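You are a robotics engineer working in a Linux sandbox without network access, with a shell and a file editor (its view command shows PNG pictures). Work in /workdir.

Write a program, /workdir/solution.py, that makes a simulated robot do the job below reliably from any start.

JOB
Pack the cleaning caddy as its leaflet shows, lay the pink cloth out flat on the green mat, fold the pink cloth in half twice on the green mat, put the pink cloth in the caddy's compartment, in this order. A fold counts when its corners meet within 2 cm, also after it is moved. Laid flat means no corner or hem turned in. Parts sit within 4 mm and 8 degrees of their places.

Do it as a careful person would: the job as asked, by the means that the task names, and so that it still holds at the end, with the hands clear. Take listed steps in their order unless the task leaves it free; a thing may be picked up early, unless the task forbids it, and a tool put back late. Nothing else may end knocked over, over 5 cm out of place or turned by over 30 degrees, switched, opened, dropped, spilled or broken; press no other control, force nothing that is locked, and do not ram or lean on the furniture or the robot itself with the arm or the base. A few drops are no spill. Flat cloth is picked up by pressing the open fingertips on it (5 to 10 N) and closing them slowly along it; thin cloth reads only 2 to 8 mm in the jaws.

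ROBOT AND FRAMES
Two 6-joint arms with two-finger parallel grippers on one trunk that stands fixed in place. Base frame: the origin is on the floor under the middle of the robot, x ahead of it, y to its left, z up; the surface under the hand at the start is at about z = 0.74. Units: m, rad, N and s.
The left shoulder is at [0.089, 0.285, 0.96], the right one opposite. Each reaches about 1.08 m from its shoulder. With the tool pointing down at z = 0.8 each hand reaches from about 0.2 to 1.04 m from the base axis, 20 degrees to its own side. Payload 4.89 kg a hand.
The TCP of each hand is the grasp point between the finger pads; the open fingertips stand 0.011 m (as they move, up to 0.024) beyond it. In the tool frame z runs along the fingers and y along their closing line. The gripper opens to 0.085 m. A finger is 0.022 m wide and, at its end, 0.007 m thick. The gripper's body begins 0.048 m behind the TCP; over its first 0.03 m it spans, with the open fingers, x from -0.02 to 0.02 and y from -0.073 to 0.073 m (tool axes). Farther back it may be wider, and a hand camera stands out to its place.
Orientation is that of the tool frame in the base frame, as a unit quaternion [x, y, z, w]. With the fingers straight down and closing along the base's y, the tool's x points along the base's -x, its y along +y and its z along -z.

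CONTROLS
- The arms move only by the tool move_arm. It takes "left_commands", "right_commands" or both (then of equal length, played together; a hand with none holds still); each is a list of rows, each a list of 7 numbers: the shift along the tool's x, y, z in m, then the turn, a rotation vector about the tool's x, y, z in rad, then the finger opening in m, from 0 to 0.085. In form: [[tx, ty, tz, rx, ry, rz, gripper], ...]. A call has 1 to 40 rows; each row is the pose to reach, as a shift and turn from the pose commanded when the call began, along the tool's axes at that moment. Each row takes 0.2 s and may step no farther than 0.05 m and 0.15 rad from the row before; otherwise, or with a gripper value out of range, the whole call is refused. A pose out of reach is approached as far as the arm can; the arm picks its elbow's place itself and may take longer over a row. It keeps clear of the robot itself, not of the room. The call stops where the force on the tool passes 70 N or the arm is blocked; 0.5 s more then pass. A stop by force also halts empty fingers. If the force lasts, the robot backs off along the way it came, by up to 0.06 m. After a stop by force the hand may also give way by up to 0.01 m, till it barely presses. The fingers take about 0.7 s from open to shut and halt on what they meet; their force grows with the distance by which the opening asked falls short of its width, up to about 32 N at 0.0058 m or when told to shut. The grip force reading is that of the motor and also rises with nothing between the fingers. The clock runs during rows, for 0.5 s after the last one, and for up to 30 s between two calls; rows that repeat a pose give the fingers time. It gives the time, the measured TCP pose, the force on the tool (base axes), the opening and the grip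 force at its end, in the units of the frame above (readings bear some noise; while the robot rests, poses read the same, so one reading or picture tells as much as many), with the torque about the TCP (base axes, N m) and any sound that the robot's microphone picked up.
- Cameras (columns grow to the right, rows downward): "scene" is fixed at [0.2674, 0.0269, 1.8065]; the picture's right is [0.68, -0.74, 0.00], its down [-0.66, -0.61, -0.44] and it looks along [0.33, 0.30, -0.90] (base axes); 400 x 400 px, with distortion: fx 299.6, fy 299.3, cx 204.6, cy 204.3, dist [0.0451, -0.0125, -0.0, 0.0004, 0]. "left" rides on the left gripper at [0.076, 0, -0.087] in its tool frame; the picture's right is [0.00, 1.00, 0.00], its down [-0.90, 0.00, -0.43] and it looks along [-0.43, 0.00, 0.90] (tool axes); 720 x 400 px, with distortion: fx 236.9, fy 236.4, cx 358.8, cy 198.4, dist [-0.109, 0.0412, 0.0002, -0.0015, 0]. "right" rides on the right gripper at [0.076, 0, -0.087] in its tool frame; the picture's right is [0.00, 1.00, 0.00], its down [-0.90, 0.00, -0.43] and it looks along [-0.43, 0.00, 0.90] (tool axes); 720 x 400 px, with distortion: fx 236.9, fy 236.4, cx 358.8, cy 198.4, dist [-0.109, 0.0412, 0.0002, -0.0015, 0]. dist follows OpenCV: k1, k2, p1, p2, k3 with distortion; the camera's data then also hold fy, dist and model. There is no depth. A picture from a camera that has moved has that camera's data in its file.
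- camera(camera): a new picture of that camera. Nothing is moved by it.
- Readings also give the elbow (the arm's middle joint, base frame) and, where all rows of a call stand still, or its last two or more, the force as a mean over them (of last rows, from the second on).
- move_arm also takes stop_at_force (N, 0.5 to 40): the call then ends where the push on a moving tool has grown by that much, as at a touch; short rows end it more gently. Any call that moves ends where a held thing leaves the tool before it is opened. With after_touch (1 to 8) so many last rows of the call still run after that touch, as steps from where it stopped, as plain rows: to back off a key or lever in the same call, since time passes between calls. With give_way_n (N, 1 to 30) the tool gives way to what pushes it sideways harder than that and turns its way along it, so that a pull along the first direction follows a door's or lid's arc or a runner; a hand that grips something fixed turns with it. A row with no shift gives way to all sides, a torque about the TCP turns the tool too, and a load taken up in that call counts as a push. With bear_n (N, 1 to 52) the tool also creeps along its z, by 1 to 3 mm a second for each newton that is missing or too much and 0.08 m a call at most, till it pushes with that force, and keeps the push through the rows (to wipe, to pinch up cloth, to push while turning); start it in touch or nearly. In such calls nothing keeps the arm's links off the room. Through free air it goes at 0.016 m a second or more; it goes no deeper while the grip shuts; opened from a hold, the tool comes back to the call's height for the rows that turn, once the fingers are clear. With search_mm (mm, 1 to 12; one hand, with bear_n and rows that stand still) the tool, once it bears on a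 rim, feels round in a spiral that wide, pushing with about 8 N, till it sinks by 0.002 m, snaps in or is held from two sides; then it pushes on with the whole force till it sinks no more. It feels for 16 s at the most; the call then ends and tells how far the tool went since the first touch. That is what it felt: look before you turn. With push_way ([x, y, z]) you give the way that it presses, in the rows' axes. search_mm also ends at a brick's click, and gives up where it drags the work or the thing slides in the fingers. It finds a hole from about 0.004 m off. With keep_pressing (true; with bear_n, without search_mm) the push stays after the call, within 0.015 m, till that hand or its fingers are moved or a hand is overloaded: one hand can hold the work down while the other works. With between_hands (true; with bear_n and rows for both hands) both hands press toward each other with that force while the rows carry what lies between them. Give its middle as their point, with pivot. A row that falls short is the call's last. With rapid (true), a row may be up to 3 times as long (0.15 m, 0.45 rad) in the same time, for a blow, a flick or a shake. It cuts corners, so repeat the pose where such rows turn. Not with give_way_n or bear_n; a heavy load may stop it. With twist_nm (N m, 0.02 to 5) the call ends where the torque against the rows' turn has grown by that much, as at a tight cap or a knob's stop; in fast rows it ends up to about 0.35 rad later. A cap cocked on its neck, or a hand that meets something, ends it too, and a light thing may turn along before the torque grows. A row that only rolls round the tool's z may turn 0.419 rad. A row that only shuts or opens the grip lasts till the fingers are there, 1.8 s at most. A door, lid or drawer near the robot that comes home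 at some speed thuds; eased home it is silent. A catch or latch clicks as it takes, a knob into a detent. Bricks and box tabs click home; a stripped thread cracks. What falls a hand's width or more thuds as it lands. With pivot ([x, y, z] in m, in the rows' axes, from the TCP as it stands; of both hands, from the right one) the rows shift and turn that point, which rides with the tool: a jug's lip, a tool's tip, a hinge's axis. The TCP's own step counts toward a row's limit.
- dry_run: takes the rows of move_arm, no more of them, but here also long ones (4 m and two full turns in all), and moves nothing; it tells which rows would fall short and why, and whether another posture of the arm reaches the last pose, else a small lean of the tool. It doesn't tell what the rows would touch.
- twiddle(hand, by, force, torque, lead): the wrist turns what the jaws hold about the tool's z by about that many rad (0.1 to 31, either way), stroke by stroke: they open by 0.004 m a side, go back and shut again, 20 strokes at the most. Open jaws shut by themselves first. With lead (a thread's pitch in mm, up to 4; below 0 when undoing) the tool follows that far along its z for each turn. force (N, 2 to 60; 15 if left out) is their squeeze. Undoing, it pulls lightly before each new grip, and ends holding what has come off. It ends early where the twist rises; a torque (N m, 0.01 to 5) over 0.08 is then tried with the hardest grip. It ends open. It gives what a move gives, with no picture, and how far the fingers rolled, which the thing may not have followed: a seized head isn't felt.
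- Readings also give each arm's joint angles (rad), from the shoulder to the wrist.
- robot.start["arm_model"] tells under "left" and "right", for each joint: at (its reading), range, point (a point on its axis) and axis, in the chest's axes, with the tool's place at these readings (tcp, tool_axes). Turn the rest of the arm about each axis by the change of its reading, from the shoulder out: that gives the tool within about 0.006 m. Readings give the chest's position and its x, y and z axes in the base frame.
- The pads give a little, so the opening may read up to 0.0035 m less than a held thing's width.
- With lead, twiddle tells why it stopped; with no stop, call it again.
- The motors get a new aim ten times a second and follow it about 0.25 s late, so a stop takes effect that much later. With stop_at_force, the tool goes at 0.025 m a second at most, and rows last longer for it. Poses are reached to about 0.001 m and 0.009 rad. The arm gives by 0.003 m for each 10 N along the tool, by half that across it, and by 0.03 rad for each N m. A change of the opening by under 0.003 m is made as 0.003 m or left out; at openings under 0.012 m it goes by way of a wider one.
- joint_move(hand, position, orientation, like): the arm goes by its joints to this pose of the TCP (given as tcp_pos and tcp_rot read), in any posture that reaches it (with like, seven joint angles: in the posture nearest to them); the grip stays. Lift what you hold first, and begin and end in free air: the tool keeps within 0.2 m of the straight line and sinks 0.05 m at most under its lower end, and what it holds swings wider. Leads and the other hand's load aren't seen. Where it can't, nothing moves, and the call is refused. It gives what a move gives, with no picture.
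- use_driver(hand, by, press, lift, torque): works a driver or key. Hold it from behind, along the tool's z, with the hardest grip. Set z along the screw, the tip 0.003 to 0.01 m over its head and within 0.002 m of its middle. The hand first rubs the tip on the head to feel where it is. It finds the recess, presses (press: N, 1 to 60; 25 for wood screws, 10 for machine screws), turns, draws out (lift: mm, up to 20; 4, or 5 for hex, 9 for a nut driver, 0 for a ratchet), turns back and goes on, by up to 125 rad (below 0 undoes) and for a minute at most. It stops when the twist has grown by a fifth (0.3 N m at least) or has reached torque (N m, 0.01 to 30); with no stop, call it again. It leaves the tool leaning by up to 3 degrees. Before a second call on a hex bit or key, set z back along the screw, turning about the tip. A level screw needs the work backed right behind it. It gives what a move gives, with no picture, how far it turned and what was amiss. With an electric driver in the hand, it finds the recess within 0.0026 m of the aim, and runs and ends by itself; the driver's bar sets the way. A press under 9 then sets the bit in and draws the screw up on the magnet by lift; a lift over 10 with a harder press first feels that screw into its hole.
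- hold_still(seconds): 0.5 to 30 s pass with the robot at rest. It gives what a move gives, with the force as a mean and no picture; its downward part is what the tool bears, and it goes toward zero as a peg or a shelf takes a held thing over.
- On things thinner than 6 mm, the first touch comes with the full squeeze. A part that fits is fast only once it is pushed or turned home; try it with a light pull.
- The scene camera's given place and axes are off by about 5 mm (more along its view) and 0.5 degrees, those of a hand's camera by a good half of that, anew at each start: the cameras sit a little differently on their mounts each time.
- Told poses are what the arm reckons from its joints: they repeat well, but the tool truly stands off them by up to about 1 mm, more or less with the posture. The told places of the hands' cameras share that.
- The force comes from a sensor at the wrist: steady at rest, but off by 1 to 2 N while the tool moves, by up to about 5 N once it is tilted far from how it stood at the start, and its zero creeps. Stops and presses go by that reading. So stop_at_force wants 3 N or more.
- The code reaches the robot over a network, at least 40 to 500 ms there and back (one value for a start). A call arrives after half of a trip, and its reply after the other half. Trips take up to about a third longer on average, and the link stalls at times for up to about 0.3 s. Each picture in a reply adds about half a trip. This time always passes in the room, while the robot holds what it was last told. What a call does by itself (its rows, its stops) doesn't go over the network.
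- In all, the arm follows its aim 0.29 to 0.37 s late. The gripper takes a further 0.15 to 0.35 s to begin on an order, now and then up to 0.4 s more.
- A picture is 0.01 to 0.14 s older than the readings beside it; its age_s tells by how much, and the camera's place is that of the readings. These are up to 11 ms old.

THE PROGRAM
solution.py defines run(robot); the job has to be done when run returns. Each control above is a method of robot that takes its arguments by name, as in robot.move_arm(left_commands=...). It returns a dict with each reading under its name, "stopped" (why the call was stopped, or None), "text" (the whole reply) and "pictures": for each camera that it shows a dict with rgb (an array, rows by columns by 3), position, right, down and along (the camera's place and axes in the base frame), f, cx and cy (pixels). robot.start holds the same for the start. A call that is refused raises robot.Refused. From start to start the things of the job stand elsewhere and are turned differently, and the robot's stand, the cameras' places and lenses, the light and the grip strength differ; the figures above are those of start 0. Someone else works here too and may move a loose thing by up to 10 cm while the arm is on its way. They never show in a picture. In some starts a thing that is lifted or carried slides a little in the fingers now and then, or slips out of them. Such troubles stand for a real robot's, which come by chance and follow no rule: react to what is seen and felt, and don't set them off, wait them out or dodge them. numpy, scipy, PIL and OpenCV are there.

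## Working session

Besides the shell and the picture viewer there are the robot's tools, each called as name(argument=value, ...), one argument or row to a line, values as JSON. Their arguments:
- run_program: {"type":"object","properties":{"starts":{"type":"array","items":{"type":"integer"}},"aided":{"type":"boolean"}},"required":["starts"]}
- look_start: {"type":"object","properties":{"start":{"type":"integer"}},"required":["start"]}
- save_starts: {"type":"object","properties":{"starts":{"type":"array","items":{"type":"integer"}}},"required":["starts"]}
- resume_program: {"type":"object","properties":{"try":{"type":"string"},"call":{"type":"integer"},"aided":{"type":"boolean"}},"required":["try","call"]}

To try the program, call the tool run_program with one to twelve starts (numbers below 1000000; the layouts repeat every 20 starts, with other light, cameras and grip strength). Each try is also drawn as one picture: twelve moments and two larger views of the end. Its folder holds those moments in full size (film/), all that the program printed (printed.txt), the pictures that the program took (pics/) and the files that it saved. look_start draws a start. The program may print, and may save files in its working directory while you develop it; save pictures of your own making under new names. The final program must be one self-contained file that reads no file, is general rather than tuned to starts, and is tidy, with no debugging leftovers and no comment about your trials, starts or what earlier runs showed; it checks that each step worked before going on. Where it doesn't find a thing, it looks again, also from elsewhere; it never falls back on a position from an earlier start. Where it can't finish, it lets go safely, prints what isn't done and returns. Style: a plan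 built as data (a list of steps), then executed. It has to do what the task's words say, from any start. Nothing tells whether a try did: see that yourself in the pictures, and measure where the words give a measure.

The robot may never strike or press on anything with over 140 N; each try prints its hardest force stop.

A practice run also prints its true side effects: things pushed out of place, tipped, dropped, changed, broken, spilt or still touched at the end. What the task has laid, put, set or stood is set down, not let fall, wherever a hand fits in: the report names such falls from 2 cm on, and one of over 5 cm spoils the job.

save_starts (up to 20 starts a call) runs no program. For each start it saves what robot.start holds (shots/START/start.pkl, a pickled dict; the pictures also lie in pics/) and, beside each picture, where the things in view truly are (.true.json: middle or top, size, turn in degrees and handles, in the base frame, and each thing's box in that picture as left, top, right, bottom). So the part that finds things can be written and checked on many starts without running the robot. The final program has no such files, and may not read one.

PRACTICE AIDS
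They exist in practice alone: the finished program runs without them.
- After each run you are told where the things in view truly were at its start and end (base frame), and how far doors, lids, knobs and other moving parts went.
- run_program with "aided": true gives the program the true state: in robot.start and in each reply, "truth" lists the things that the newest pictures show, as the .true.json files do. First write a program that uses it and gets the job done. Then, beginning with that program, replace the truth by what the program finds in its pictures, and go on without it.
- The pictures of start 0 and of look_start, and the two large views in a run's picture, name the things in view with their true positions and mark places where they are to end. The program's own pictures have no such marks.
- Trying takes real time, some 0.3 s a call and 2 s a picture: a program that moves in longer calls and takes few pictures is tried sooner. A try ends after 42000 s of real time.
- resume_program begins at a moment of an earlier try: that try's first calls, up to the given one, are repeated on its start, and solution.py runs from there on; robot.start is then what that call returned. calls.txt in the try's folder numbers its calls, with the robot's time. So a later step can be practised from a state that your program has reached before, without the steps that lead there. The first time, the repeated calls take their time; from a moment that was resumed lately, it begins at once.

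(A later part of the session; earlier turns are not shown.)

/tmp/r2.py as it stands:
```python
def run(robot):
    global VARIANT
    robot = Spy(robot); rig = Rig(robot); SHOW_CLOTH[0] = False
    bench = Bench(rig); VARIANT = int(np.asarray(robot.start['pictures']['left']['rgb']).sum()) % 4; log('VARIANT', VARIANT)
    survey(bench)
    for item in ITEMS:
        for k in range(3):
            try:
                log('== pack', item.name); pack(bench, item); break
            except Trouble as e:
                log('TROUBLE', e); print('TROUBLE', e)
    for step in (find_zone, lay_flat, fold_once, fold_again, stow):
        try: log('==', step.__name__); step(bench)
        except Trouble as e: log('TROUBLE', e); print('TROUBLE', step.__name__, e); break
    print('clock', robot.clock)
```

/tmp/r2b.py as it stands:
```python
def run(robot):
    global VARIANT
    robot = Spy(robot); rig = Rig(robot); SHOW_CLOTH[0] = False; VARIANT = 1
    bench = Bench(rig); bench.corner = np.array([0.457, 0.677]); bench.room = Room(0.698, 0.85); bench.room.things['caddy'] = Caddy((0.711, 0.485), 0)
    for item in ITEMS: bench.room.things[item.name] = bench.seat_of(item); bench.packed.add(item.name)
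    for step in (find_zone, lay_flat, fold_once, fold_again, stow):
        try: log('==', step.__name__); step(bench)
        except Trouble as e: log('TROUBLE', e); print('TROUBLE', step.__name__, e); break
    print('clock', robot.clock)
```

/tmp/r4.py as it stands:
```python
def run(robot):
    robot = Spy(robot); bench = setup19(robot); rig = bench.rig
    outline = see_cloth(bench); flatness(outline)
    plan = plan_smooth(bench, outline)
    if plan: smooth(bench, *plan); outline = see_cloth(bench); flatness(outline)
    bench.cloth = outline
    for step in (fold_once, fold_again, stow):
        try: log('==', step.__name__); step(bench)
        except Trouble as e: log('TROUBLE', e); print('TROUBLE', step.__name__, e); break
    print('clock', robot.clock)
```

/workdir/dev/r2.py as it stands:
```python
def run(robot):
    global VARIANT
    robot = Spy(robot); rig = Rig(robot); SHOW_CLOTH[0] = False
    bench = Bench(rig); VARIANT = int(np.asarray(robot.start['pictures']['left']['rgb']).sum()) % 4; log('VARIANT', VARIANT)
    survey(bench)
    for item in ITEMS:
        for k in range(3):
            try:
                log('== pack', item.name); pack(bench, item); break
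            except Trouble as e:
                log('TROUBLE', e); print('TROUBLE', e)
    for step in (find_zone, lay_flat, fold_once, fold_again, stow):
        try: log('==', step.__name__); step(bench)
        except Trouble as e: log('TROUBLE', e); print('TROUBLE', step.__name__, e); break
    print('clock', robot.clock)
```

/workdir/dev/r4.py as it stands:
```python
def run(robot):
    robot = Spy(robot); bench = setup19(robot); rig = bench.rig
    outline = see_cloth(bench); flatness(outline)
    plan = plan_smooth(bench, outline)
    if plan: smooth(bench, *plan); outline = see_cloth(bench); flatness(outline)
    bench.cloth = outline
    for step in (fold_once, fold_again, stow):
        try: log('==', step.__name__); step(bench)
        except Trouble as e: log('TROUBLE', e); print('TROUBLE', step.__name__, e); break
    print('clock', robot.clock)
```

View /workdir/my/a.png

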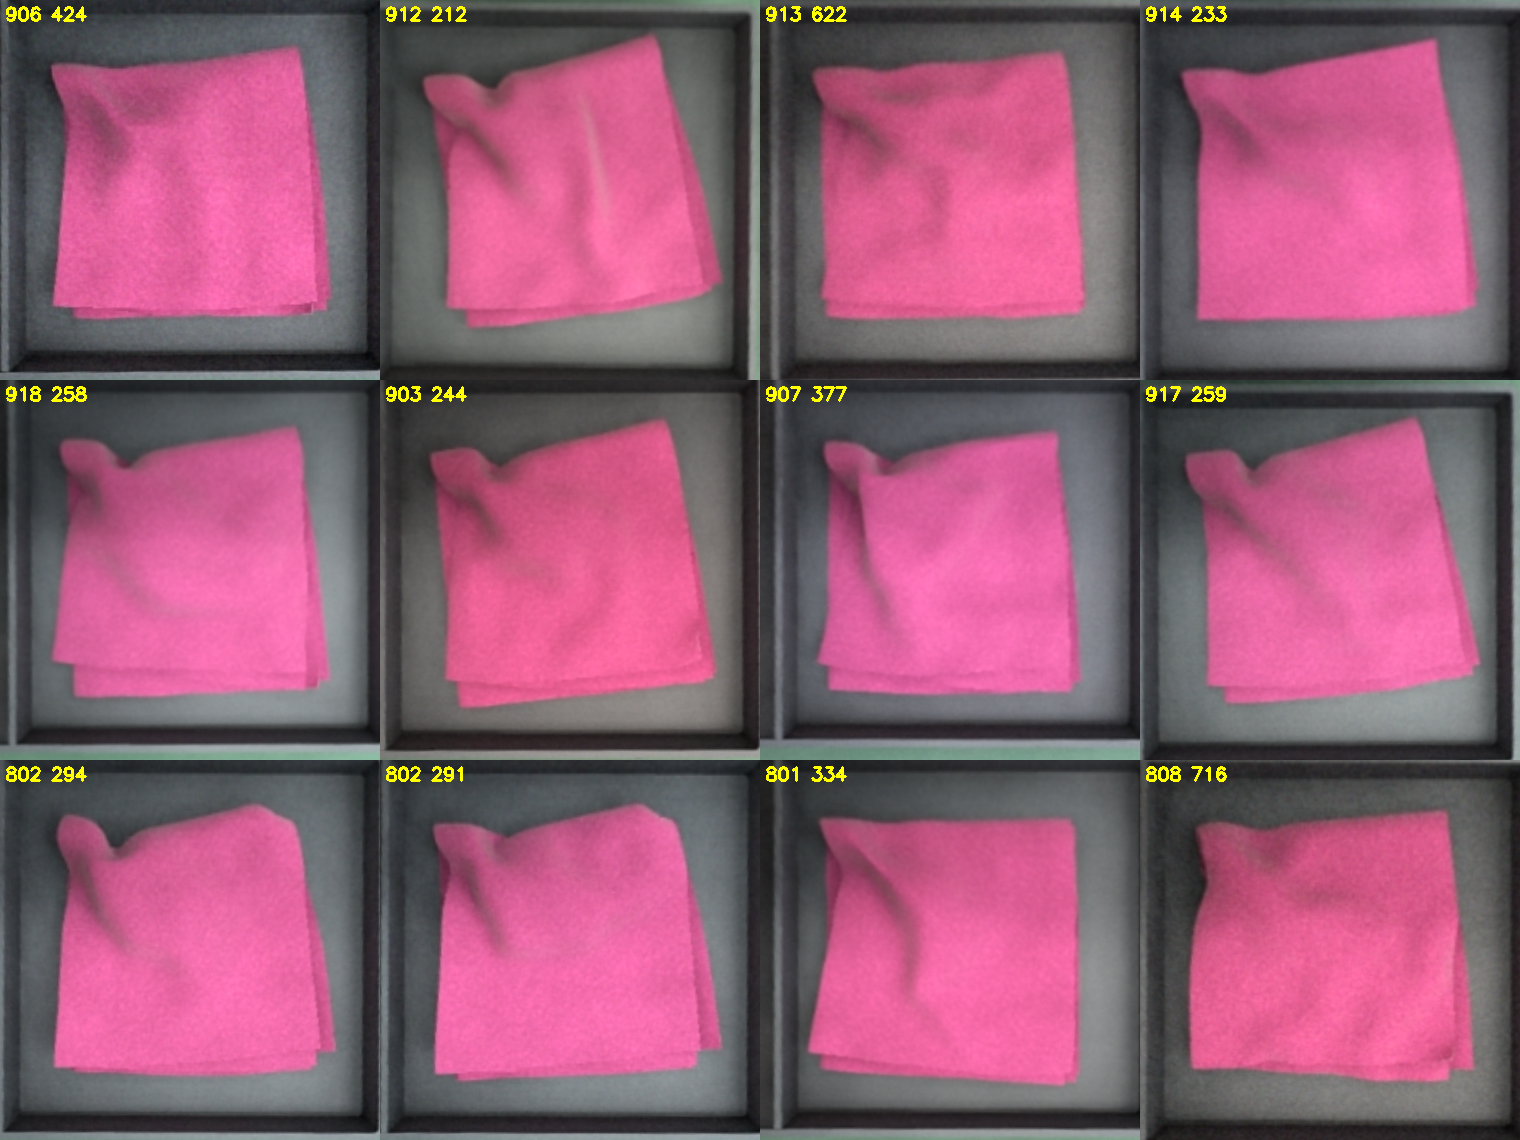

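```bash
cd /workdir; for f in dev/v3/*.py dev/v5/*.py dev/v7/*.py dev/i_cloth_v1.py dev/i_cloth_v2.py dev/r2.py dev/r2b.py dev/r4.py; do grep -H -A14 "^def stow" $f | cut -c1-230; done | head -90; grep -l "== put the cloth\|== stow" runs/*/log.txt | tr '\n' ' '; tail -22 runs/062_start911/calls.txt | tr '\n' ';'; echo; tail -14 runs/062_start903/calls.txt | tr '\n' ';'; echo;  tail -14 runs/062_start912/calls.txt | tr '\n' ';'; cat dev/t42.py | head -20
```

```text
dev/v3/j_fold.py:def stow(bench):
dev/v3/j_fold.py-    """Bites the folded cloth at its last fold, with the hand aslant, and lays it into the compartment."""
dev/v3/j_fold.py-    rig = bench.rig
dev/v3/j_fold.py-    corners, _ = framed(bench.cloth, np.array([0.0, 1.0]))
dev/v3/j_fold.py-    edge, yaw, lean = (corners[2] + corners[3]) / 2 - [0, 0.002], angle_of(corners[2] - corners[3]), 0.7
dev/v3/j_fold.py-    out = heading(yaw + np.pi / 2)
dev/v3/j_fold.py-    turn = Rot.from_rotvec(lean * np.cross(UP, at(out, 0))) * down(yaw)
dev/v3/j_fold.py-
dev/v3/j_fold.py-    def bite(back, opening, rise=0.0):
dev/v3/j_fold.py-        lower_tip = at(edge + back * out, MAT_Z + 0.002 + 0.007 * np.sin(lean) + rise)
dev/v3/j_fold.py-        return lower_tip - turn.apply([0, opening / 2, tip_reach(opening)]), turn, opening
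dev/v3/j_fold.py-
dev/v3/j_fold.py-    travel(rig, bench.room, 'left', *bite(0.02, 0.05, 0.06))
dev/v3/j_fold.py-    rig.follow({'left': [bite(0.015, 0.05), bite(0.002, 0.05)]})
dev/v3/j_fold.py-    rig.follow({'left': [bite(0.002 - 0.02 * t, 0.05 - 0.034 * t) for t in np.linspace(0, 1, 9)[1:]]})
dev/v5/j_fold.py:def stow(bench):
dev/v5/j_fold.py-    """Lays the folded cloth into the compartment, from the back to the front."""
dev/v5/j_fold.py-    rig = bench.rig
dev/v5/j_fold.py-    bench.find_caddy()
dev/v5/j_fold.py-    see_folded(bench, bench.cloth.middle)
dev/v5/j_fold.py-    caddy = bench.caddy
dev/v5/j_fold.py-    way, middle = -heading(caddy.yaw), caddy.place(Caddy.COMPARTMENT)
dev/v5/j_fold.py-    for lean in (1.2, 1.0, 0.8, 0.6):
dev/v5/j_fold.py-        lay = laying_way(rig, 'left', middle + 0.066 * way, way, caddy.yaw + np.pi / 2,
dev/v5/j_fold.py-                         ((0.115, 0.19, lean), (0.115, 0.135, lean), (0.068, 0.103, lean), (0.03, 0.065, (lean + 0.6) / 2), (0, 0.03, 0.6)))
dev/v5/j_fold.py-        if room_for(rig, bench.room, 'left', np.array([p for p, _, _ in lay]), Rot.concatenate([r for _, r, _ in lay]), 0.022).min() > -0.008:
dev/v5/j_fold.py-            break
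dev/v5/j_fold.py-    log('   stow lean', lean)
dev/v5/j_fold.py-    bite(bench)
dev/v5/j_fold.py-    carry(rig, {'left': lay[:1]}, step=0.03, rest=4)
dev/v7/j_fold.py:def stow(bench):
dev/v7/j_fold.py-    """Pinches the folded cloth by its closed corner and draws it over the rim into the compartment, corner to corner."""
dev/v7/j_fold.py-    rig = bench.rig
dev/v7/j_fold.py-    bench.find_caddy()
dev/v7/j_fold.py-    see_folded(bench, bench.cloth.middle)
dev/v7/j_fold.py-    caddy, corners = bench.caddy, bench.cloth.corners()
dev/v7/j_fold.py-    corner = corners[np.argmax(corners @ heading(np.pi / 4))]
dev/v7/j_fold.py-    out = unit(corner - bench.cloth.middle)
dev/v7/j_fold.py-    spot = Spot(corner - TRIAL['depth'] * out, out, 0, TRIAL['opening'])
dev/v7/j_fold.py-    middle, way = caddy.place(Caddy.COMPARTMENT), heading(caddy.yaw + np.pi / 4)
dev/v7/j_fold.py-    gate = caddy.place(Caddy.COMPARTMENT + [-0.065, -0.075])
dev/v7/j_fold.py-    stations = ((spot.xy + 0.015 * unit(gate - spot.xy), 0.055, spot.yaw), (gate, 0.06, (angle_of(gate - spot.xy) + spot.yaw) / 2),
dev/v7/j_fold.py-                (middle + 0.02 * way, 0.045, angle_of(way)), (middle + 0.085 * way, 0.018, angle_of(way)))
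dev/v7/j_fold.py-    pinch(bench, {'left': spot})
dev/v7/j_fold.py-    show(bench, 'pinched'); film(bench, 'pinched', ['left'])
runs/022_start212/log.txt runs/022_start219/log.txt runs/023_start19/log.txt runs/024_start19/log.txt runs/032_start308/log.txt runs/037_start301/log.txt runs/039_start412/log.txt runs/039_start414/log.txt runs/039_start415/log.txt runs/039_start416/log.txt runs/039_start418/log.txt runs/039_start419/log.txt runs/039_start422/log.txt runs/045_start301/log.txt runs/046_start301/log.txt runs/048_start500/log.txt runs/048_start503/log.txt runs/048_start504/log.txt runs/048_start505/log.txt runs/048_start506/log.txt runs/048_start507/log.txt runs/048_start509/log.txt runs/048_start511/log.txt runs/048_start512/log.txt runs/048_start513/log.txt runs/048_start518/log.txt runs/049_start601/log.txt runs/049_start602/log.txt runs/049_start603/log.txt runs/049_start607/log.txt runs/049_start608/log.txt runs/049_start609/log.txt runs/049_start610/log.txt runs/049_start616/log.txt runs/049_start617/log.txt runs/049_start619/log.txt runs/051_start609/log.txt runs/055_start700/log.txt runs/055_start704/log.txt runs/055_start705/log.txt runs/055_start706/log.txt runs/055_start709/log.txt runs/055_start710/log.txt runs/055_start711/log.txt runs/055_start712/log.txt runs/055_start713/log.txt runs/055_start714/log.txt runs/055_start718/log.txt runs/058_start802/log.txt runs/059_start802/log.txt 206 480.1 s move_arm;207 484.8 s move_arm;208 485.0 s camera;209 488.4 s move_arm;210 489.9 s move_arm;211 493.4 s move_arm;212 494.8 s move_arm;213 498.7 s move_arm;214 498.9 s camera;215 503.2 s move_arm;216 503.5 s camera;217 507.6 s move_arm;218 516.6 s move_arm;219 518.3 s move_arm;220 521.3 s move_arm;221 524.0 s move_arm;222 525.9 s move_arm;223 527.5 s move_arm;224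 528.8 s move_arm;225 531.5 s move_arm;226 531.7 s camera;227 535.8 s move_arm;
193 392.0 s camera;194 395.3 s move_arm;195 395.4 s camera;196 398.4 s move_arm;197 407.9 s move_arm;198 409.4 s move_arm;199 412.2 s move_arm;200 414.5 s move_arm;201 416.2 s move_arm;202 417.7 s move_arm;203 418.8 s move_arm;204 421.2 s move_arm;205 421.2 s camera;206 425.1 s move_arm;
163 367.9 s camera;164 371.7 s move_arm;165 371.9 s camera;166 375.1 s move_arm;167 383.8 s move_arm;168 385.5 s move_arm;169 389.1 s move_arm;170 391.8 s move_arm;171 393.6 s move_arm;172 395.3 s move_arm;173 396.6 s move_arm;174 399.1 s move_arm;175 399.3 s camera;176 402.7 s move_arm;import sys; sys.path.insert(0,'/workdir/dev')
from tops import *
def mount_of(d):
    fs=sorted(glob.glob(d+'/pics/*left.png'))[1:12]; V=[view(f) for f in fs]
    caddy=None
    for v in V[1:3]:
        r=S.spot_caddy(v); caddy=caddy or (r and S.fit_caddy([v],r))
    close=[v for v in V if v.position[2]<1.06][:4]
    return S.fit_caddy(close,caddy,calibrate=True)
def cal(f,m):
    v=view(f); S.remount(v,*m); return v
if __name__=='__main__':
  for d in sys.argv[1:]:
    caddy,m=mount_of(d); print(d,caddy.middle.round(4),m[0].as_rotvec().round(4),m[1].round(4))
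    fs=sorted(glob.glob(d+'/pics/*left.png')); ims=[]
    for f in fs[30:]:
        v=cal(f,m); o=S.spot_cloth(v)
        if not o or v.position[2]<1.0: continue
        c,s=o.frame(); sides=np.linalg.norm(c-np.roll(c,-1,0),axis=1)
        print(f[-12:-9],'h%.2f'%v.position[2],(sides*1000).round().astype(int),'s%.1f a%.3f flat %.1f'%(s*1000,o.area/S.CLOTH**2,1000*S.flatness(o)),o.whole)
```

```bash
cd /workdir; cat > dev/t48.py <<'EOF'
import re,glob,ast,numpy as np,itertools
rows=[]
for f in sorted(glob.glob('/workdir/runs/0[3-5]*/log.txt')):
    t=open(f).read()
    if '== put the cloth' not in t or '== fold the cloth in half again' not in t: continue
    a=t.rindex('== put the cloth'); b=t.rindex('== fold the cloth in half again')
    T=lambda s:[(m[0],np.array(ast.literal_eval(m[1]))) for m in re.findall(r'TRUE (\w+)[ \d]* (\[\[.*?\]\])',s)]
    pre=T(t[:b])[-1][1]; o=np.argsort(pre[:,0]); near,far=o[:2],o[2:]
    S=T(t[a:]); w=re.findall(r'PINCH left try \d open \S+ w (\S+)',t[a:])
    if len(S)<7: continue
    c=S[0][1]; up,lo=(near,far) if c[near,2].mean()>c[far,2].mean() else (far,near)
    d=[1000*(c[up].mean(0)-c[lo].mean(0))[:2] for _,c in S[:7]]
    g=[max(np.linalg.norm(p-q) for p,q in itertools.combinations(c,2))*1000 for _,c in S[:7]]
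    print(f.split('/')[-2],w[-1],'near' if up is near else 'far ',' '.join('(%3d,%3d)'%tuple(x) for x in d),'gap %2d -> %2d'%(g[0],g[-1]))
    rows.append([float(w[-1])*1000]+[x[1]-d[0][1] for x in d]+[x[0]-d[0][0] for x in d]+[d[0][0],d[0][1],g[0],g[-1]])
R=np.array(rows); print('mean',R.mean(0).round(1)); print('sd',R.std(0).round(1)); print('corr w',np.corrcoef(R[:,0],R[:,7])[0,1])
EOF
python3 dev/t48.py
```

```text
039_start412 0.0035 far  (  8,  2) (  9,  3) (  9,  6) (  6, 10) ( 11, 10) (  8,  7) (  9,  7) gap 24 -> 22
039_start414 0.0038 far  (  7,  0) (  8,  2) (  5,  2) (  3,  3) (  6,  9) (  6,  2) (  6,  3) gap 29 -> 26
039_start415 0.0069 far  ( 14,  4) ( 14,  3) ( 14,  4) ( 13,  8) ( 11,  6) ( 13,  5) ( 13,  6) gap 19 -> 19
039_start416 0.0045 far  ( -5,  4) ( -1,  4) ( -1,  4) ( -4,  4) ( -3,  1) ( -2,  4) ( -2,  4) gap 11 -> 10
039_start418 0.0047 far  (  6,  3) (  9,  2) (  8,  3) (  6,  6) ( 10,  3) ( 10,  3) ( 10,  4) gap 18 -> 22
039_start419 0.0041 far  (  4,  5) (  8,  5) (  9,  6) (  8,  8) (  5, 15) (  6,  6) (  6,  6) gap 20 -> 19
039_start422 0.0040 far  ( -2,  7) ( -1,  6) ( -3,  6) ( -5,  3) ( -1,  1) ( -3,  6) ( -3,  6) gap 11 -> 11
048_start500 0.0040 near (  2, -3) (  3, -2) (  3,  0) (  2,  0) (  4,  0) (  4,  1) (  4,  1) gap 11 -> 12
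048_start503 0.0040 near ( -1,  5) ( -1,  4) ( -1,  5) ( -3,  4) ( -2,  7) ( -2,  7) ( -2,  7) gap 19 -> 19
048_start504 0.0043 near ( -2,  1) ( -1,  2) ( -1,  1) ( -1,  1) (  0,  1) (  0,  2) (  1,  2) gap  8 ->  7
048_start505 0.0038 near ( -3,  4) ( -2,  3) ( -2,  5) ( -5,  4) ( -1,  3) (  0,  6) ( -1,  6) gap 12 -> 12
048_start506 0.0096 near ( -4,  5) ( -2,  8) ( -3, 10) ( -7,  9) ( -2, 11) (  0, 15) (  0, 15) gap 12 -> 18
048_start507 0.0032 near ( -2,  6) ( -1,  7) ( -3,  8) ( -6,  6) ( -3,  8) (  0, 11) (  0, 11) gap 16 -> 19
048_start509 0.0036 near (  0,  2) (  1,  2) ( -1,  3) ( -2,  3) ( -1,  3) (  0,  4) (  0,  4) gap 16 -> 17
048_start511 0.0045 near ( -4,  4) ( -1,  4) ( -2,  4) ( -4,  3) ( -2,  1) ( -1,  5) (  0,  6) gap 10 ->  9
048_start512 0.0043 near ( -1,  3) (  0,  4) ( -1,  4) ( -2,  4) ( -2,  4) (  0,  6) (  0,  6) gap 16 -> 16
048_start513 0.0044 near ( -1,  0) (  0,  2) (  0,  3) ( -2,  3) ( -3, 10) ( -2, 11) ( -2, 10) gap  7 -> 15
048_start518 0.0035 near (  0, -3) (  1, -3) (  1, -2) (  3, -1) (  0,  2) (  0,  0) (  0,  0) gap 12 ->  9
049_start601 0.0037 near ( -3,  4) ( -2,  4) ( -2,  6) ( -4,  5) ( -4,  3) ( -3,  7) ( -3,  7) gap 14 -> 15
049_start602 0.0036 far  ( 12,  1) ( 10, -1) ( 11,  1) ( 10,  4) ( 10,  1) ( 11, -6) ( 10, -5) gap 34 -> 34
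049_start603 0.0038 near ( -4,  7) ( -2,  7) ( -2,  7) ( -4,  7) ( -3,  7) ( -3, 11) ( -3, 10) gap 16 -> 17
049_start607 0.0044 near ( -2,  3) (  0,  4) ( -2,  4) ( -4,  3) ( -2,  1) ( -1,  8) (  0,  8) gap 18 -> 18
049_start608 0.0032 near ( -1,  1) (  1,  3) (  0,  4) ( -2,  4) ( -2,  9) (  0,  7) ( -1,  7) gap 10 -> 15
049_start609 0.0039 near ( -4,  9) ( -2,  9) ( -5,  9) ( -8,  5) ( -4,  7) ( -2, 13) ( -1, 13) gap 42 -> 44
049_start610 0.0040 near ( -7, -6) ( -4, -5) ( -4, -6) ( -2, -7) (  0,  1) ( -1,  1) ( -1,  0) gap 23 -> 22
049_start616 0.0032 near ( -2,  4) (  0,  6) ( -2,  7) ( -5,  6) ( -1,  3) (  0, 11) (  0, 10) gap 11 -> 15
049_start617 0.0037 near ( -4,  6) ( -2,  7) ( -3,  7) ( -6,  6) ( -3,  2) ( -2,  9) ( -3,  9) gap 12 -> 15
049_start619 0.0040 near ( -3,  5) ( -1,  5) ( -1,  5) ( -4,  4) ( -1,  2) (  0,  4) (  0,  4) gap 12 -> 11
055_start700 0.0045 near ( -2,  2) (  0,  4) ( -2,  4) ( -4,  5) ( -5,  7) ( -2, 12) ( -2, 12) gap  8 -> 17
055_start704 0.0036 near ( -1,  3) (  0,  5) (  0,  4) ( -2,  3) ( -6,  9) ( -3, 12) ( -2, 12) gap  8 -> 17
055_start705 0.0040 near (  0,  1) (  2,  2) (  1,  3) (  0,  3) (  3,  6) (  4,  5) (  3,  5) gap  9 -> 15
055_start706 0.0040 near ( -5,  2) ( -2,  2) ( -2,  2) ( -3,  1) ( -1,  2) (  0,  3) (  0,  3) gap 11 ->  9
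055_start709 0.0032 near ( -4,  9) ( -2, 10) ( -3, 10) ( -7,  8) ( -7,  5) ( -6, 13) ( -6, 13) gap 17 -> 20
055_start710 0.0036 near ( -5,  7) ( -5,  6) ( -6,  6) ( -8,  3) ( -4,  4) ( -6,  7) ( -6,  7) gap 13 -> 13
055_start711 0.0040 near ( -3,  1) ( -1,  2) ( -1,  3) ( -2,  2) (  1,  3) (  0,  3) (  0,  3) gap  8 -> 11
055_start712 0.0032 near (  0,  0) (  1,  3) (  0,  5) ( -1,  4) (  1,  2) (  2,  7) (  2,  7) gap  9 -> 14
055_start713 0.0041 near ( -3,  1) (  0,  1) ( -1,  1) ( -2,  2) (  3,  9) (  1,  7) (  2,  7) gap 15 -> 17
055_start714 0.0079 near (  0, -7) (  3, -4) (  3, -2) (  2, -1) (  2, -3) (  3,  0) (  3, -1) gap  9 -> 12
055_start718 0.0048 near ( -1,  0) (  0,  2) (  0,  2) ( -1,  3) (  1,  5) (  2,  4) (  3,  4) gap  5 -> 10
mean [ 4.2  0.   0.8  1.4  1.1  2.   3.5  3.5  0.   1.7  1.  -0.8  0.9  1.6
  1.7 -0.8  2.9 15.3 16.9]
sd [1.2 0.  1.2 1.6 2.6 4.3 3.6 3.3 0.  1.2 1.3 2.  2.4 2.1 2.  4.7 3.7 7.4
 6.9]
corr w 0.18259280133298497
```

```bash
cd /workdir; ls; ls dev | head -100; cmp solution.py dev/clean_062.py && echo same; wc -l dev/*.py | tail -1; cat dev/mode.py; cat dev/r16.py
```

```text
__pycache__
dev
my
pics
runs
shots
solution.py
start0
a_core.py
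b_room.py
base.py
brief.sh
c_sight.py
camlib.py
chk.py
clean_056.py
clean_062.py
d_items.py
e1.py
e2.py
e3.py
e4.py
e5.py
e_common.py
ed.py
f1.py
f2.sh
f3.py
f_bench.py
films.py
g_pack.py
gaps.py
gaps2.py
h_outline.py
head.txt
i_cloth.py
i_cloth_v1.py
i_cloth_v2.py
j_fold.py
k_plan.py
landings.py
lint.py
mk.sh
mode.py
mont.py
notes.py
off.py
r1.py
r10.py
r11.py
r12.py
r13.py
r14.py
r15.py
r16.py
r17.py
r2.py
r2b.py
r4.py
r5.py
r6.py
r7.py
r8.py
r9.py
short.sh
snaps.py
st.py
strip.py
sum.py
t1.py
t10.py
t11.py
t12.py
t13.py
t14.py
t15.py
t16.py
t17.py
t18.py
t19.py
t2.py
t20.py
t21.py
t22.py
t23.py
t24.py
t25.py
t26.py
t27.py
t28.py
t29.py
t3.py
t30.py
t31.py
t32.py
t33.py
t34.py
t35.py
t36.py
t37.py
t38.py
t4.py
t40.py
t41.py
t42.py
t43.py
t44.py
t45.py
same
  8315 total
BED, PATH = (0, 0), None
MOUNT = Rot.from_rotvec([-0.0018024185964533085, -0.0008927545263181502, -0.0015301740373307828]), np.array([-0.00016458137772081864, -0.0018729415647301508, 0.004881338965120343])
def run(robot):

    robot = Spy(robot); log('BEGIN', time.strftime('%H:%M:%S'), {k: v.get('centre') for k, v in robot.truth.items()})
    pen = robot.truth.get('flux pen', {}).get('centre')
    cloth = robot.truth.get('pink cloth', {})
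    folded = 'own_corners' in cloth and np.ptp(np.array(cloth['own_corners'])[:, :2], axis=0).max() < 0.03
    if not folded:
        bench = setup_at(robot, 0.05, 0.05)
        for item in ITEMS[3:]: del bench.room.things[item.name]; bench.packed.discard(item.name)
        bench.tried.add("flux pen"); bench.mount = MOUNT
        left = execute(bench, [step._replace(tries=4) for step in PLAN[4:5]]); print('left', left)
    else:
        bench = setup_at(robot, *BED); bench.folds = 2; bench.find_caddy = lambda: None
        bench.cloth = type('C', (), dict(middle=np.array(cloth['centre'][:2])))

        log('== stow')
        try: stow(bench)
        except Trouble as e: log('TROUBLE', e); print('TROUBLE', e)
        show(bench, 'END')
    log('FINISH', time.strftime('%H:%M:%S'))
```

```bash
cd /workdir; cat dev/j_fold.py
```

```text
# ---------------------------------------------------------------- folding and stowing

# The stations of the first fold: the hanging hems graze the mat and are swept back before any weight comes on them.
DRAPING = (0.28, 0.17, 0), (0.27, 0.143, 0), (0.19, 0.118, 0), (0.12, 0.085, 0), (0.03, 0.017, 0.5), (0, 0.014, 0.5)

# The stations of the second fold: the halves are lowered in front of the bench and drawn up over its edge.
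COMBING = (0.2, 0.17, 0), (0.2, 0.07, 0.7), (0.1, 0.035, 0.7), (0, 0.016, 0.7)


def framed(outline, toward):
    """The fitted corners, so ordered that the last two lie toward this direction, and how far the outline strays."""
    corners, stray = outline.frame()
    first = np.argmin((corners + np.roll(corners, -1, 0)) @ toward)
    return np.roll(corners, -first, 0), stray


def see_folded(bench, near, allowed=0.012, floor=MAT_Z):
    """Looks at the cloth from close by and checks that it has the shape that its folds so far should give it."""
    outline = bench.cloth = see_cloth(bench, near, 0.28, floor + 0.004 * bench.folds, -np.pi / 2 if bench.folds == 1 else 0.0)
    corners, stray = framed(outline, heading(0))
    sides = np.linalg.norm(corners - np.roll(corners, -1, 0), axis=1)
    log('   folded? sides', sides.round(4), 'stray %.4f' % stray)
    if max(stray, np.abs(sides - 1.01 * CLOTH / np.array([2, bench.folds] * 2)).max()) > allowed:
        raise Rumpled('the fold is not neat')


def plan_drape(bench, end):
    """How both hands can pinch a middle line of the cloth, lift it and lay it down leftward, with the fold at `end`."""
    rig, plans, way = bench.rig, [], heading(np.pi / 2)
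    corners, _ = framed(bench.cloth, heading(0))
    edges = (corners + np.roll(corners, -1, 0)) / 2
    for (left, right), flips in itertools.product((edges[[3, 1]], edges[[2, 0]]), itertools.product((0, np.pi), repeat=2)):
        middle, across, half = (left + right) / 2, unit(left - right), np.linalg.norm(left - right) / 2 - 0.018
        spots = {hand: Spot(middle + half * SIDE[hand] * across, SIDE[hand] * across, flip, 0.04) for hand, flip in zip(HANDS, flips)}
        swing, ways = -angle_of(across), {}
        if not all(wrist_allows(hand, spot.yaw, spot.yaw + swing) for hand, spot in spots.items()):
            continue
        for hand, spot in spots.items():
            ways[hand] = [tip_pose(rig, hand, at(middle + share * (end - DRAPING[0][0] * way - middle)
                                                 + half * SIDE[hand] * heading((share - 1) * swing), MAT_Z + 0.17),
                                   down(spot.yaw + share * swing)) for share in np.linspace(0, 1, 2 + int(abs(swing) / 0.28))[:-1]]
            ways[hand] += laying_way(rig, hand, end + [half * SIDE[hand], 0], way, down(spot.yaw + swing), DRAPING)
        gap = leeway(bench, {hand: approach + ways[hand] for hand, approach in pinch_ways(bench, spots).items()})
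        if gap > -0.01:
            plans.append((min(gap, 0.005) - 0.001 * (abs(swing) + sum(abs(spot.yaw) for spot in spots.values())), spots, ways))
    log('   drapes', [(round(float(plan[0]), 4), len(plan[2]['left'])) for plan in plans])
    if not plans:
        raise Rumpled('the middle of the cloth is out of reach')
    return max(plans, key=lambda plan: plan[0])[1:]


def fold_once(bench):
    """Lifts the cloth by its middle line, so that its halves hang together, and lays them down with the fold on the left."""
    rig, zone = bench.rig, bench.zone
    end = np.array([zone.front + 0.16, np.clip(0.08, zone.right + 0.3, zone.left - 0.12)])
    spots, ways = plan_drape(bench, end)
    bench.folds = 1
    pinch(bench, spots)
    show(bench, 'pinched')
    carry(rig, {hand: ways[hand][:1 - len(DRAPING)] for hand in HANDS}, step=0.03, rest=4)
    show(bench, 'hang')
    carry(rig, {hand: ways[hand][1 - len(DRAPING):] for hand in HANDS}, step=0.025, rest=1)
    show(bench, 'laid')
    let_go(rig, HANDS, 0.025)
    see_folded(bench, end - [0, 0.065], 0.0087)


def pat_corners(bench):
    """Presses down the corners of the twice folded cloth, which may be curled up; the fingers come over them from inside."""
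    rig, corner = bench.rig, framed(bench.cloth, heading(0))[0][1]
    out = unit(corner - bench.cloth.middle)
    hand, way = best_hand(bench, out, [(corner - back * out, rise, 0.014) for back, rise in ((0.045, 0.1), (0.045, 0.014), (0.02, 0.014))])
    if hand:
        part_hands(bench, {hand: way[:2], OTHER[hand]: [aside(bench, OTHER[hand])] * 2})
        rig.follow({hand: way[2:]}, step=0.01)
        rig.follow({hand: way[2:]}, rest=12, bear_n=7)
        show(bench, 'worked')
        lift_off(rig, [hand])


def fold_again(bench):
    """Lifts the strip by its middle and draws the hanging halves up over the bench's front edge, which combs them together.

    On the open side the fingers lean onto the hems, so that the lower ply comes along.
    """
    rig, way, ways = bench.rig, heading(0), {}
    corners, _ = framed(bench.cloth, way)
    closed, opened = (corners[0] + corners[3]) / 2, (corners[1] + corners[2]) / 2
    across = unit(closed - opened)
    spots = {'left': Spot(closed - 0.014 * across, across, np.pi, 0.045), 'right': Spot(opened + 0.015 * across, -across, np.pi, 0.045, 0.25)}
    half, middle = np.linalg.norm(spots['left'].xy - spots['right'].xy) / 2 - 0.001, (spots['left'].xy + spots['right'].xy) / 2
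    end, square = np.array([bench.zone.front + 0.15, middle[1]]), Rot.from_euler('z', np.pi / 2 - angle_of(across))
    for hand, spot in spots.items():
        ways[hand] = [tip_pose(rig, hand, at(middle + [0, SIDE[hand] * half], MAT_Z + 0.17), square * spot.turn)]
        ways[hand] += laying_way(rig, hand, end + [0, SIDE[hand] * half], way, square * spot.turn, COMBING)
    approach = pinch_ways(bench, spots)
    gap = leeway(bench, {hand: approach[hand] + ways[hand] for hand in HANDS}, transit=False)
    log('   drapes', gap)
    if gap < -0.01:
        raise Rumpled('the middle of the strip is out of reach')
    bench.folds = 2
    part_hands(bench, {hand: approach[hand][:1] for hand in HANDS})
    pinch(bench, spots, 12)
    show(bench, 'pinched')
    carry(rig, {hand: ways[hand][:1] for hand in HANDS}, step=0.025)
    show(bench, 'lifted')
    carry(rig, {hand: ways[hand][1:3] for hand in HANDS}, step=0.03, rest=2)
    show(bench, 'hang')
    carry(rig, {hand: ways[hand][3:] for hand in HANDS}, step=0.025, rest=1)
    show(bench, 'laid')
    let_go(rig, HANDS, 0.025)
    see_folded(bench, end - 0.06 * way)
    pat_corners(bench)


def stow(bench):
    """Pinches the folded cloth by its closed corner and draws it over the rim into the compartment, corner to corner."""
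    rig = bench.rig
    bench.find_caddy()
    see_folded(bench, bench.cloth.middle)
    caddy, corners = bench.caddy, bench.cloth.corners()
    corner = corners[np.argmax(corners @ heading(np.pi / 4))]
    out = unit(corner - bench.cloth.middle)
    spot = Spot(corner - 0.02 * out, out, 0, 0.05)
    middle, way = caddy.place(Caddy.COMPARTMENT), heading(caddy.yaw + np.pi / 4)
    gate = caddy.place(Caddy.COMPARTMENT + [-0.065, -0.075])
    stations = ((spot.xy + 0.015 * unit(gate - spot.xy), 0.055, spot.yaw), (gate, 0.06, (angle_of(gate - spot.xy) + spot.yaw) / 2),
                (middle + 0.02 * way, 0.045, angle_of(way)), (middle + 0.085 * way - 0.008 * heading(caddy.yaw), 0.018, angle_of(way)))
    pinch(bench, {'left': spot})
    show(bench, 'pinched')
    for xy, rise, yaw in stations:
        carry(rig, {'left': [tip_pose(rig, 'left', at(xy, MAT_Z + rise), down(yaw))]}, step=0.015)
        show(bench, 'drawn')
    let_go(rig, ['left'], 0.03)
    see_folded(bench, middle, 0.025, Caddy.FLOOR_Z)
    log('   in caddy', np.abs(caddy.own(bench.cloth.line) - Caddy.COMPARTMENT).max(0), bench.cloth.middle - middle)
    if np.abs(caddy.own(bench.cloth.line) - Caddy.COMPARTMENT).max() > Caddy.COMPARTMENT_HALF + 0.003:
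        raise Rumpled('the cloth is not inside the compartment')
```

```bash
cd /workdir; grep -rIl -i -E "minutes of your time|time (is|are) left|deadline" runs my start0 shots 2>/dev/null | head; echo ---; ls -d runs/062* ; ls -la --time-style=full-iso runs/062_start917 runs/062_start905 | head -40; echo ---; for d in runs/062*; do echo "$d: $(tail -n 3 $d/printed.txt | tr '\n' '|')"; done
```

```text
---
runs/062_start903
runs/062_start905
runs/062_start906
runs/062_start907
runs/062_start908
runs/062_start910
runs/062_start911
runs/062_start912
runs/062_start913
runs/062_start914
runs/062_start917
runs/062_start918
runs/062_start905:
total 1184
drwxr-xr-x   4 agent agent    4096 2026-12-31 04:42:17.656777794 +0000 .
drwxr-xr-x 179 agent agent    4096 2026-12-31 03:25:54.964983597 +0000 ..
-rw-r--r--   1 agent agent    6619 1970-01-01 00:00:00.000000000 +0000 calls.txt
drwxr-xr-x   2 agent agent    4096 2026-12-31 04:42:17.628777795 +0000 film
-rw-r--r--   1 agent agent 1078011 1970-01-01 00:00:00.000000000 +0000 film.png
drwxr-xr-x   2 agent agent    4096 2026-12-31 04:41:35.827932621 +0000 pics
-rw-r--r--   1 agent agent      83 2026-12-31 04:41:43.270307487 +0000 printed.txt
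-rw-r--r--   1 agent agent   99996 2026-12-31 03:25:06.851628694 +0000 solution.py

runs/062_start917:
total 1260
drwxr-xr-x   4 agent agent    4096 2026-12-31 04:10:32.192863366 +0000 .
drwxr-xr-x 179 agent agent    4096 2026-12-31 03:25:54.964983597 +0000 ..
-rw-r--r--   1 agent agent    4294 1970-01-01 00:00:00.000000000 +0000 calls.txt
drwxr-xr-x   2 agent agent    4096 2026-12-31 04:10:32.164863367 +0000 film
-rw-r--r--   1 agent agent 1155611 1970-01-01 00:00:00.000000000 +0000 film.png
drwxr-xr-x   2 agent agent    4096 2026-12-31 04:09:39.288912674 +0000 pics
-rw-r--r--   1 agent agent       6 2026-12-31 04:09:46.205834130 +0000 printed.txt
-rw-r--r--   1 agent agent   99996 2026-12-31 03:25:53.530335979 +0000 solution.py
---
runs/062_start903: Done.|
runs/062_start905: Could not pack the swab tube: could not get the fingers round the swab tube.|Done.|
runs/062_start906: Could not lay the cloth out flat: the cloth does not come to lie flat.|Done.|
runs/062_start907: Could not fold the cloth in half: the fold is not neat.|Done.|
runs/062_start908: Done.|
runs/062_start910: Could not lay the cloth out flat: the cloth does not come to lie flat.|Could not fold the cloth in half again: the fold is not neat.|Done.|
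runs/062_start911: Done.|
runs/062_start912: Done.|
runs/062_start913: Could not pack the swab tube: stopped in row 5 (left hand): the held thing left the tool; the commanded pose is now the measured one.|Could not fold the cloth in half again: the fold is not neat.|Done.|
runs/062_start914: Done.|
runs/062_start917: Done.|
runs/062_start918: Done.|
```

```bash
cd /workdir; python3 dev/lint.py solution.py | tail -4; python3 -c "import solution; print('imports', callable(solution.run))"; wc -l solution.py; grep -n -E "open\(|pickle|np\.load|imread|imwrite|truth|log\(|show\(" solution.py | head; cat dev/gaps2.py
```

```text
unused local approach in fold_again
unused globals ['pack', 'run']
unused methods []
long lines []
imports True
1905 solution.py
import numpy as np, itertools
C={905:[[0.738, 0.411, 0.756], [0.741, 0.406, 0.753], [0.742, 0.424, 0.765], [0.736, 0.427, 0.756]],
906:[[0.744, 0.355, 0.755], [0.743, 0.345, 0.746], [0.738, 0.349, 0.752], [0.738, 0.359, 0.758]],
910:[[0.544, 0.247, 0.746], [0.541, 0.251, 0.749], [0.541, 0.266, 0.754], [0.55, 0.27, 0.766]],
911:[[0.641, 0.262, 0.751], [0.639, 0.249, 0.747], [0.644, 0.244, 0.746], [0.648, 0.261, 0.752]],
912:[[0.555, 0.392, 0.75], [0.562, 0.394, 0.756], [0.561, 0.381, 0.746], [0.557, 0.387, 0.748]],
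913:[[0.591, 0.308, 0.749], [0.592, 0.308, 0.747], [0.593, 0.304, 0.746], [0.6, 0.307, 0.752]],
914:[[0.549, 0.4, 0.754], [0.547, 0.401, 0.749], [0.549, 0.394, 0.749], [0.558, 0.391, 0.746]],
918:[[0.54, 0.347, 0.746], [0.538, 0.356, 0.757], [0.536, 0.363, 0.753], [0.546, 0.362, 0.753]],
903:[[0.596, 0.24, 0.746], [0.594, 0.242, 0.75], [0.592, 0.247, 0.751], [0.607, 0.25, 0.756]],
907:[[0.683, 0.362, 0.755], [0.683, 0.358, 0.748], [0.687, 0.353, 0.747], [0.698, 0.361, 0.753]],
908:[[0.69, 0.371, 0.76], [0.695, 0.37, 0.764], [0.701, 0.349, 0.763], [0.693, 0.366, 0.759]],
917:[[0.602, 0.296, 0.75], [0.603, 0.289, 0.749], [0.609, 0.285, 0.749], [0.612, 0.295, 0.754]]}
for k,c in C.items():
    c=np.array(c); d=lambda i,j,n=3: np.linalg.norm((c[i]-c[j])[:n])*1000
    P=list(itertools.combinations(range(4),2))
    print(k,'3D %.1f'%max(d(*p) for p in P),'2D %.1f'%max(d(*p,2) for p in P),'adjacent 3D',[round(d(i,(i+1)%4)) for i in range(4)])
```

```bash
cd /workdir; for d in runs/062*; do cmp -s solution.py $d/solution.py && echo "$d identical" || echo "$d DIFFERS"; done; python3 dev/gaps2.py
```

```text
runs/062_start903 identical
runs/062_start905 identical
runs/062_start906 identical
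runs/062_start907 identical
runs/062_start908 identical
runs/062_start910 identical
runs/062_start911 identical
runs/062_start912 identical
runs/062_start913 identical
runs/062_start914 identical
runs/062_start917 identical
runs/062_start918 identical
905 3D 21.8 2D 21.6 adjacent 3D [7, 22, 11, 16]
906 3D 19.1 2D 14.9 adjacent 3D [13, 9, 12, 8]
910 3D 31.1 2D 23.8 adjacent 3D [6, 16, 16, 31]
911 3D 18.9 2D 18.2 adjacent 3D [14, 7, 18, 7]
912 3D 16.4 2D 13.0 adjacent 3D [9, 16, 7, 6]
913 3D 9.7 2D 9.1 adjacent 3D [2, 4, 10, 10]
914 3D 15.2 2D 14.9 adjacent 3D [5, 7, 10, 15]
918 3D 17.9 2D 16.5 adjacent 3D [14, 8, 10, 18]
903 3D 17.9 2D 15.3 adjacent 3D [5, 5, 16, 18]
907 3D 16.1 2D 15.3 adjacent 3D [8, 6, 15, 15]
908 3D 24.8 2D 24.6 adjacent 3D [6, 22, 19, 6]
917 3D 13.1 2D 13.0 adjacent 3D [7, 7, 12, 11]
```

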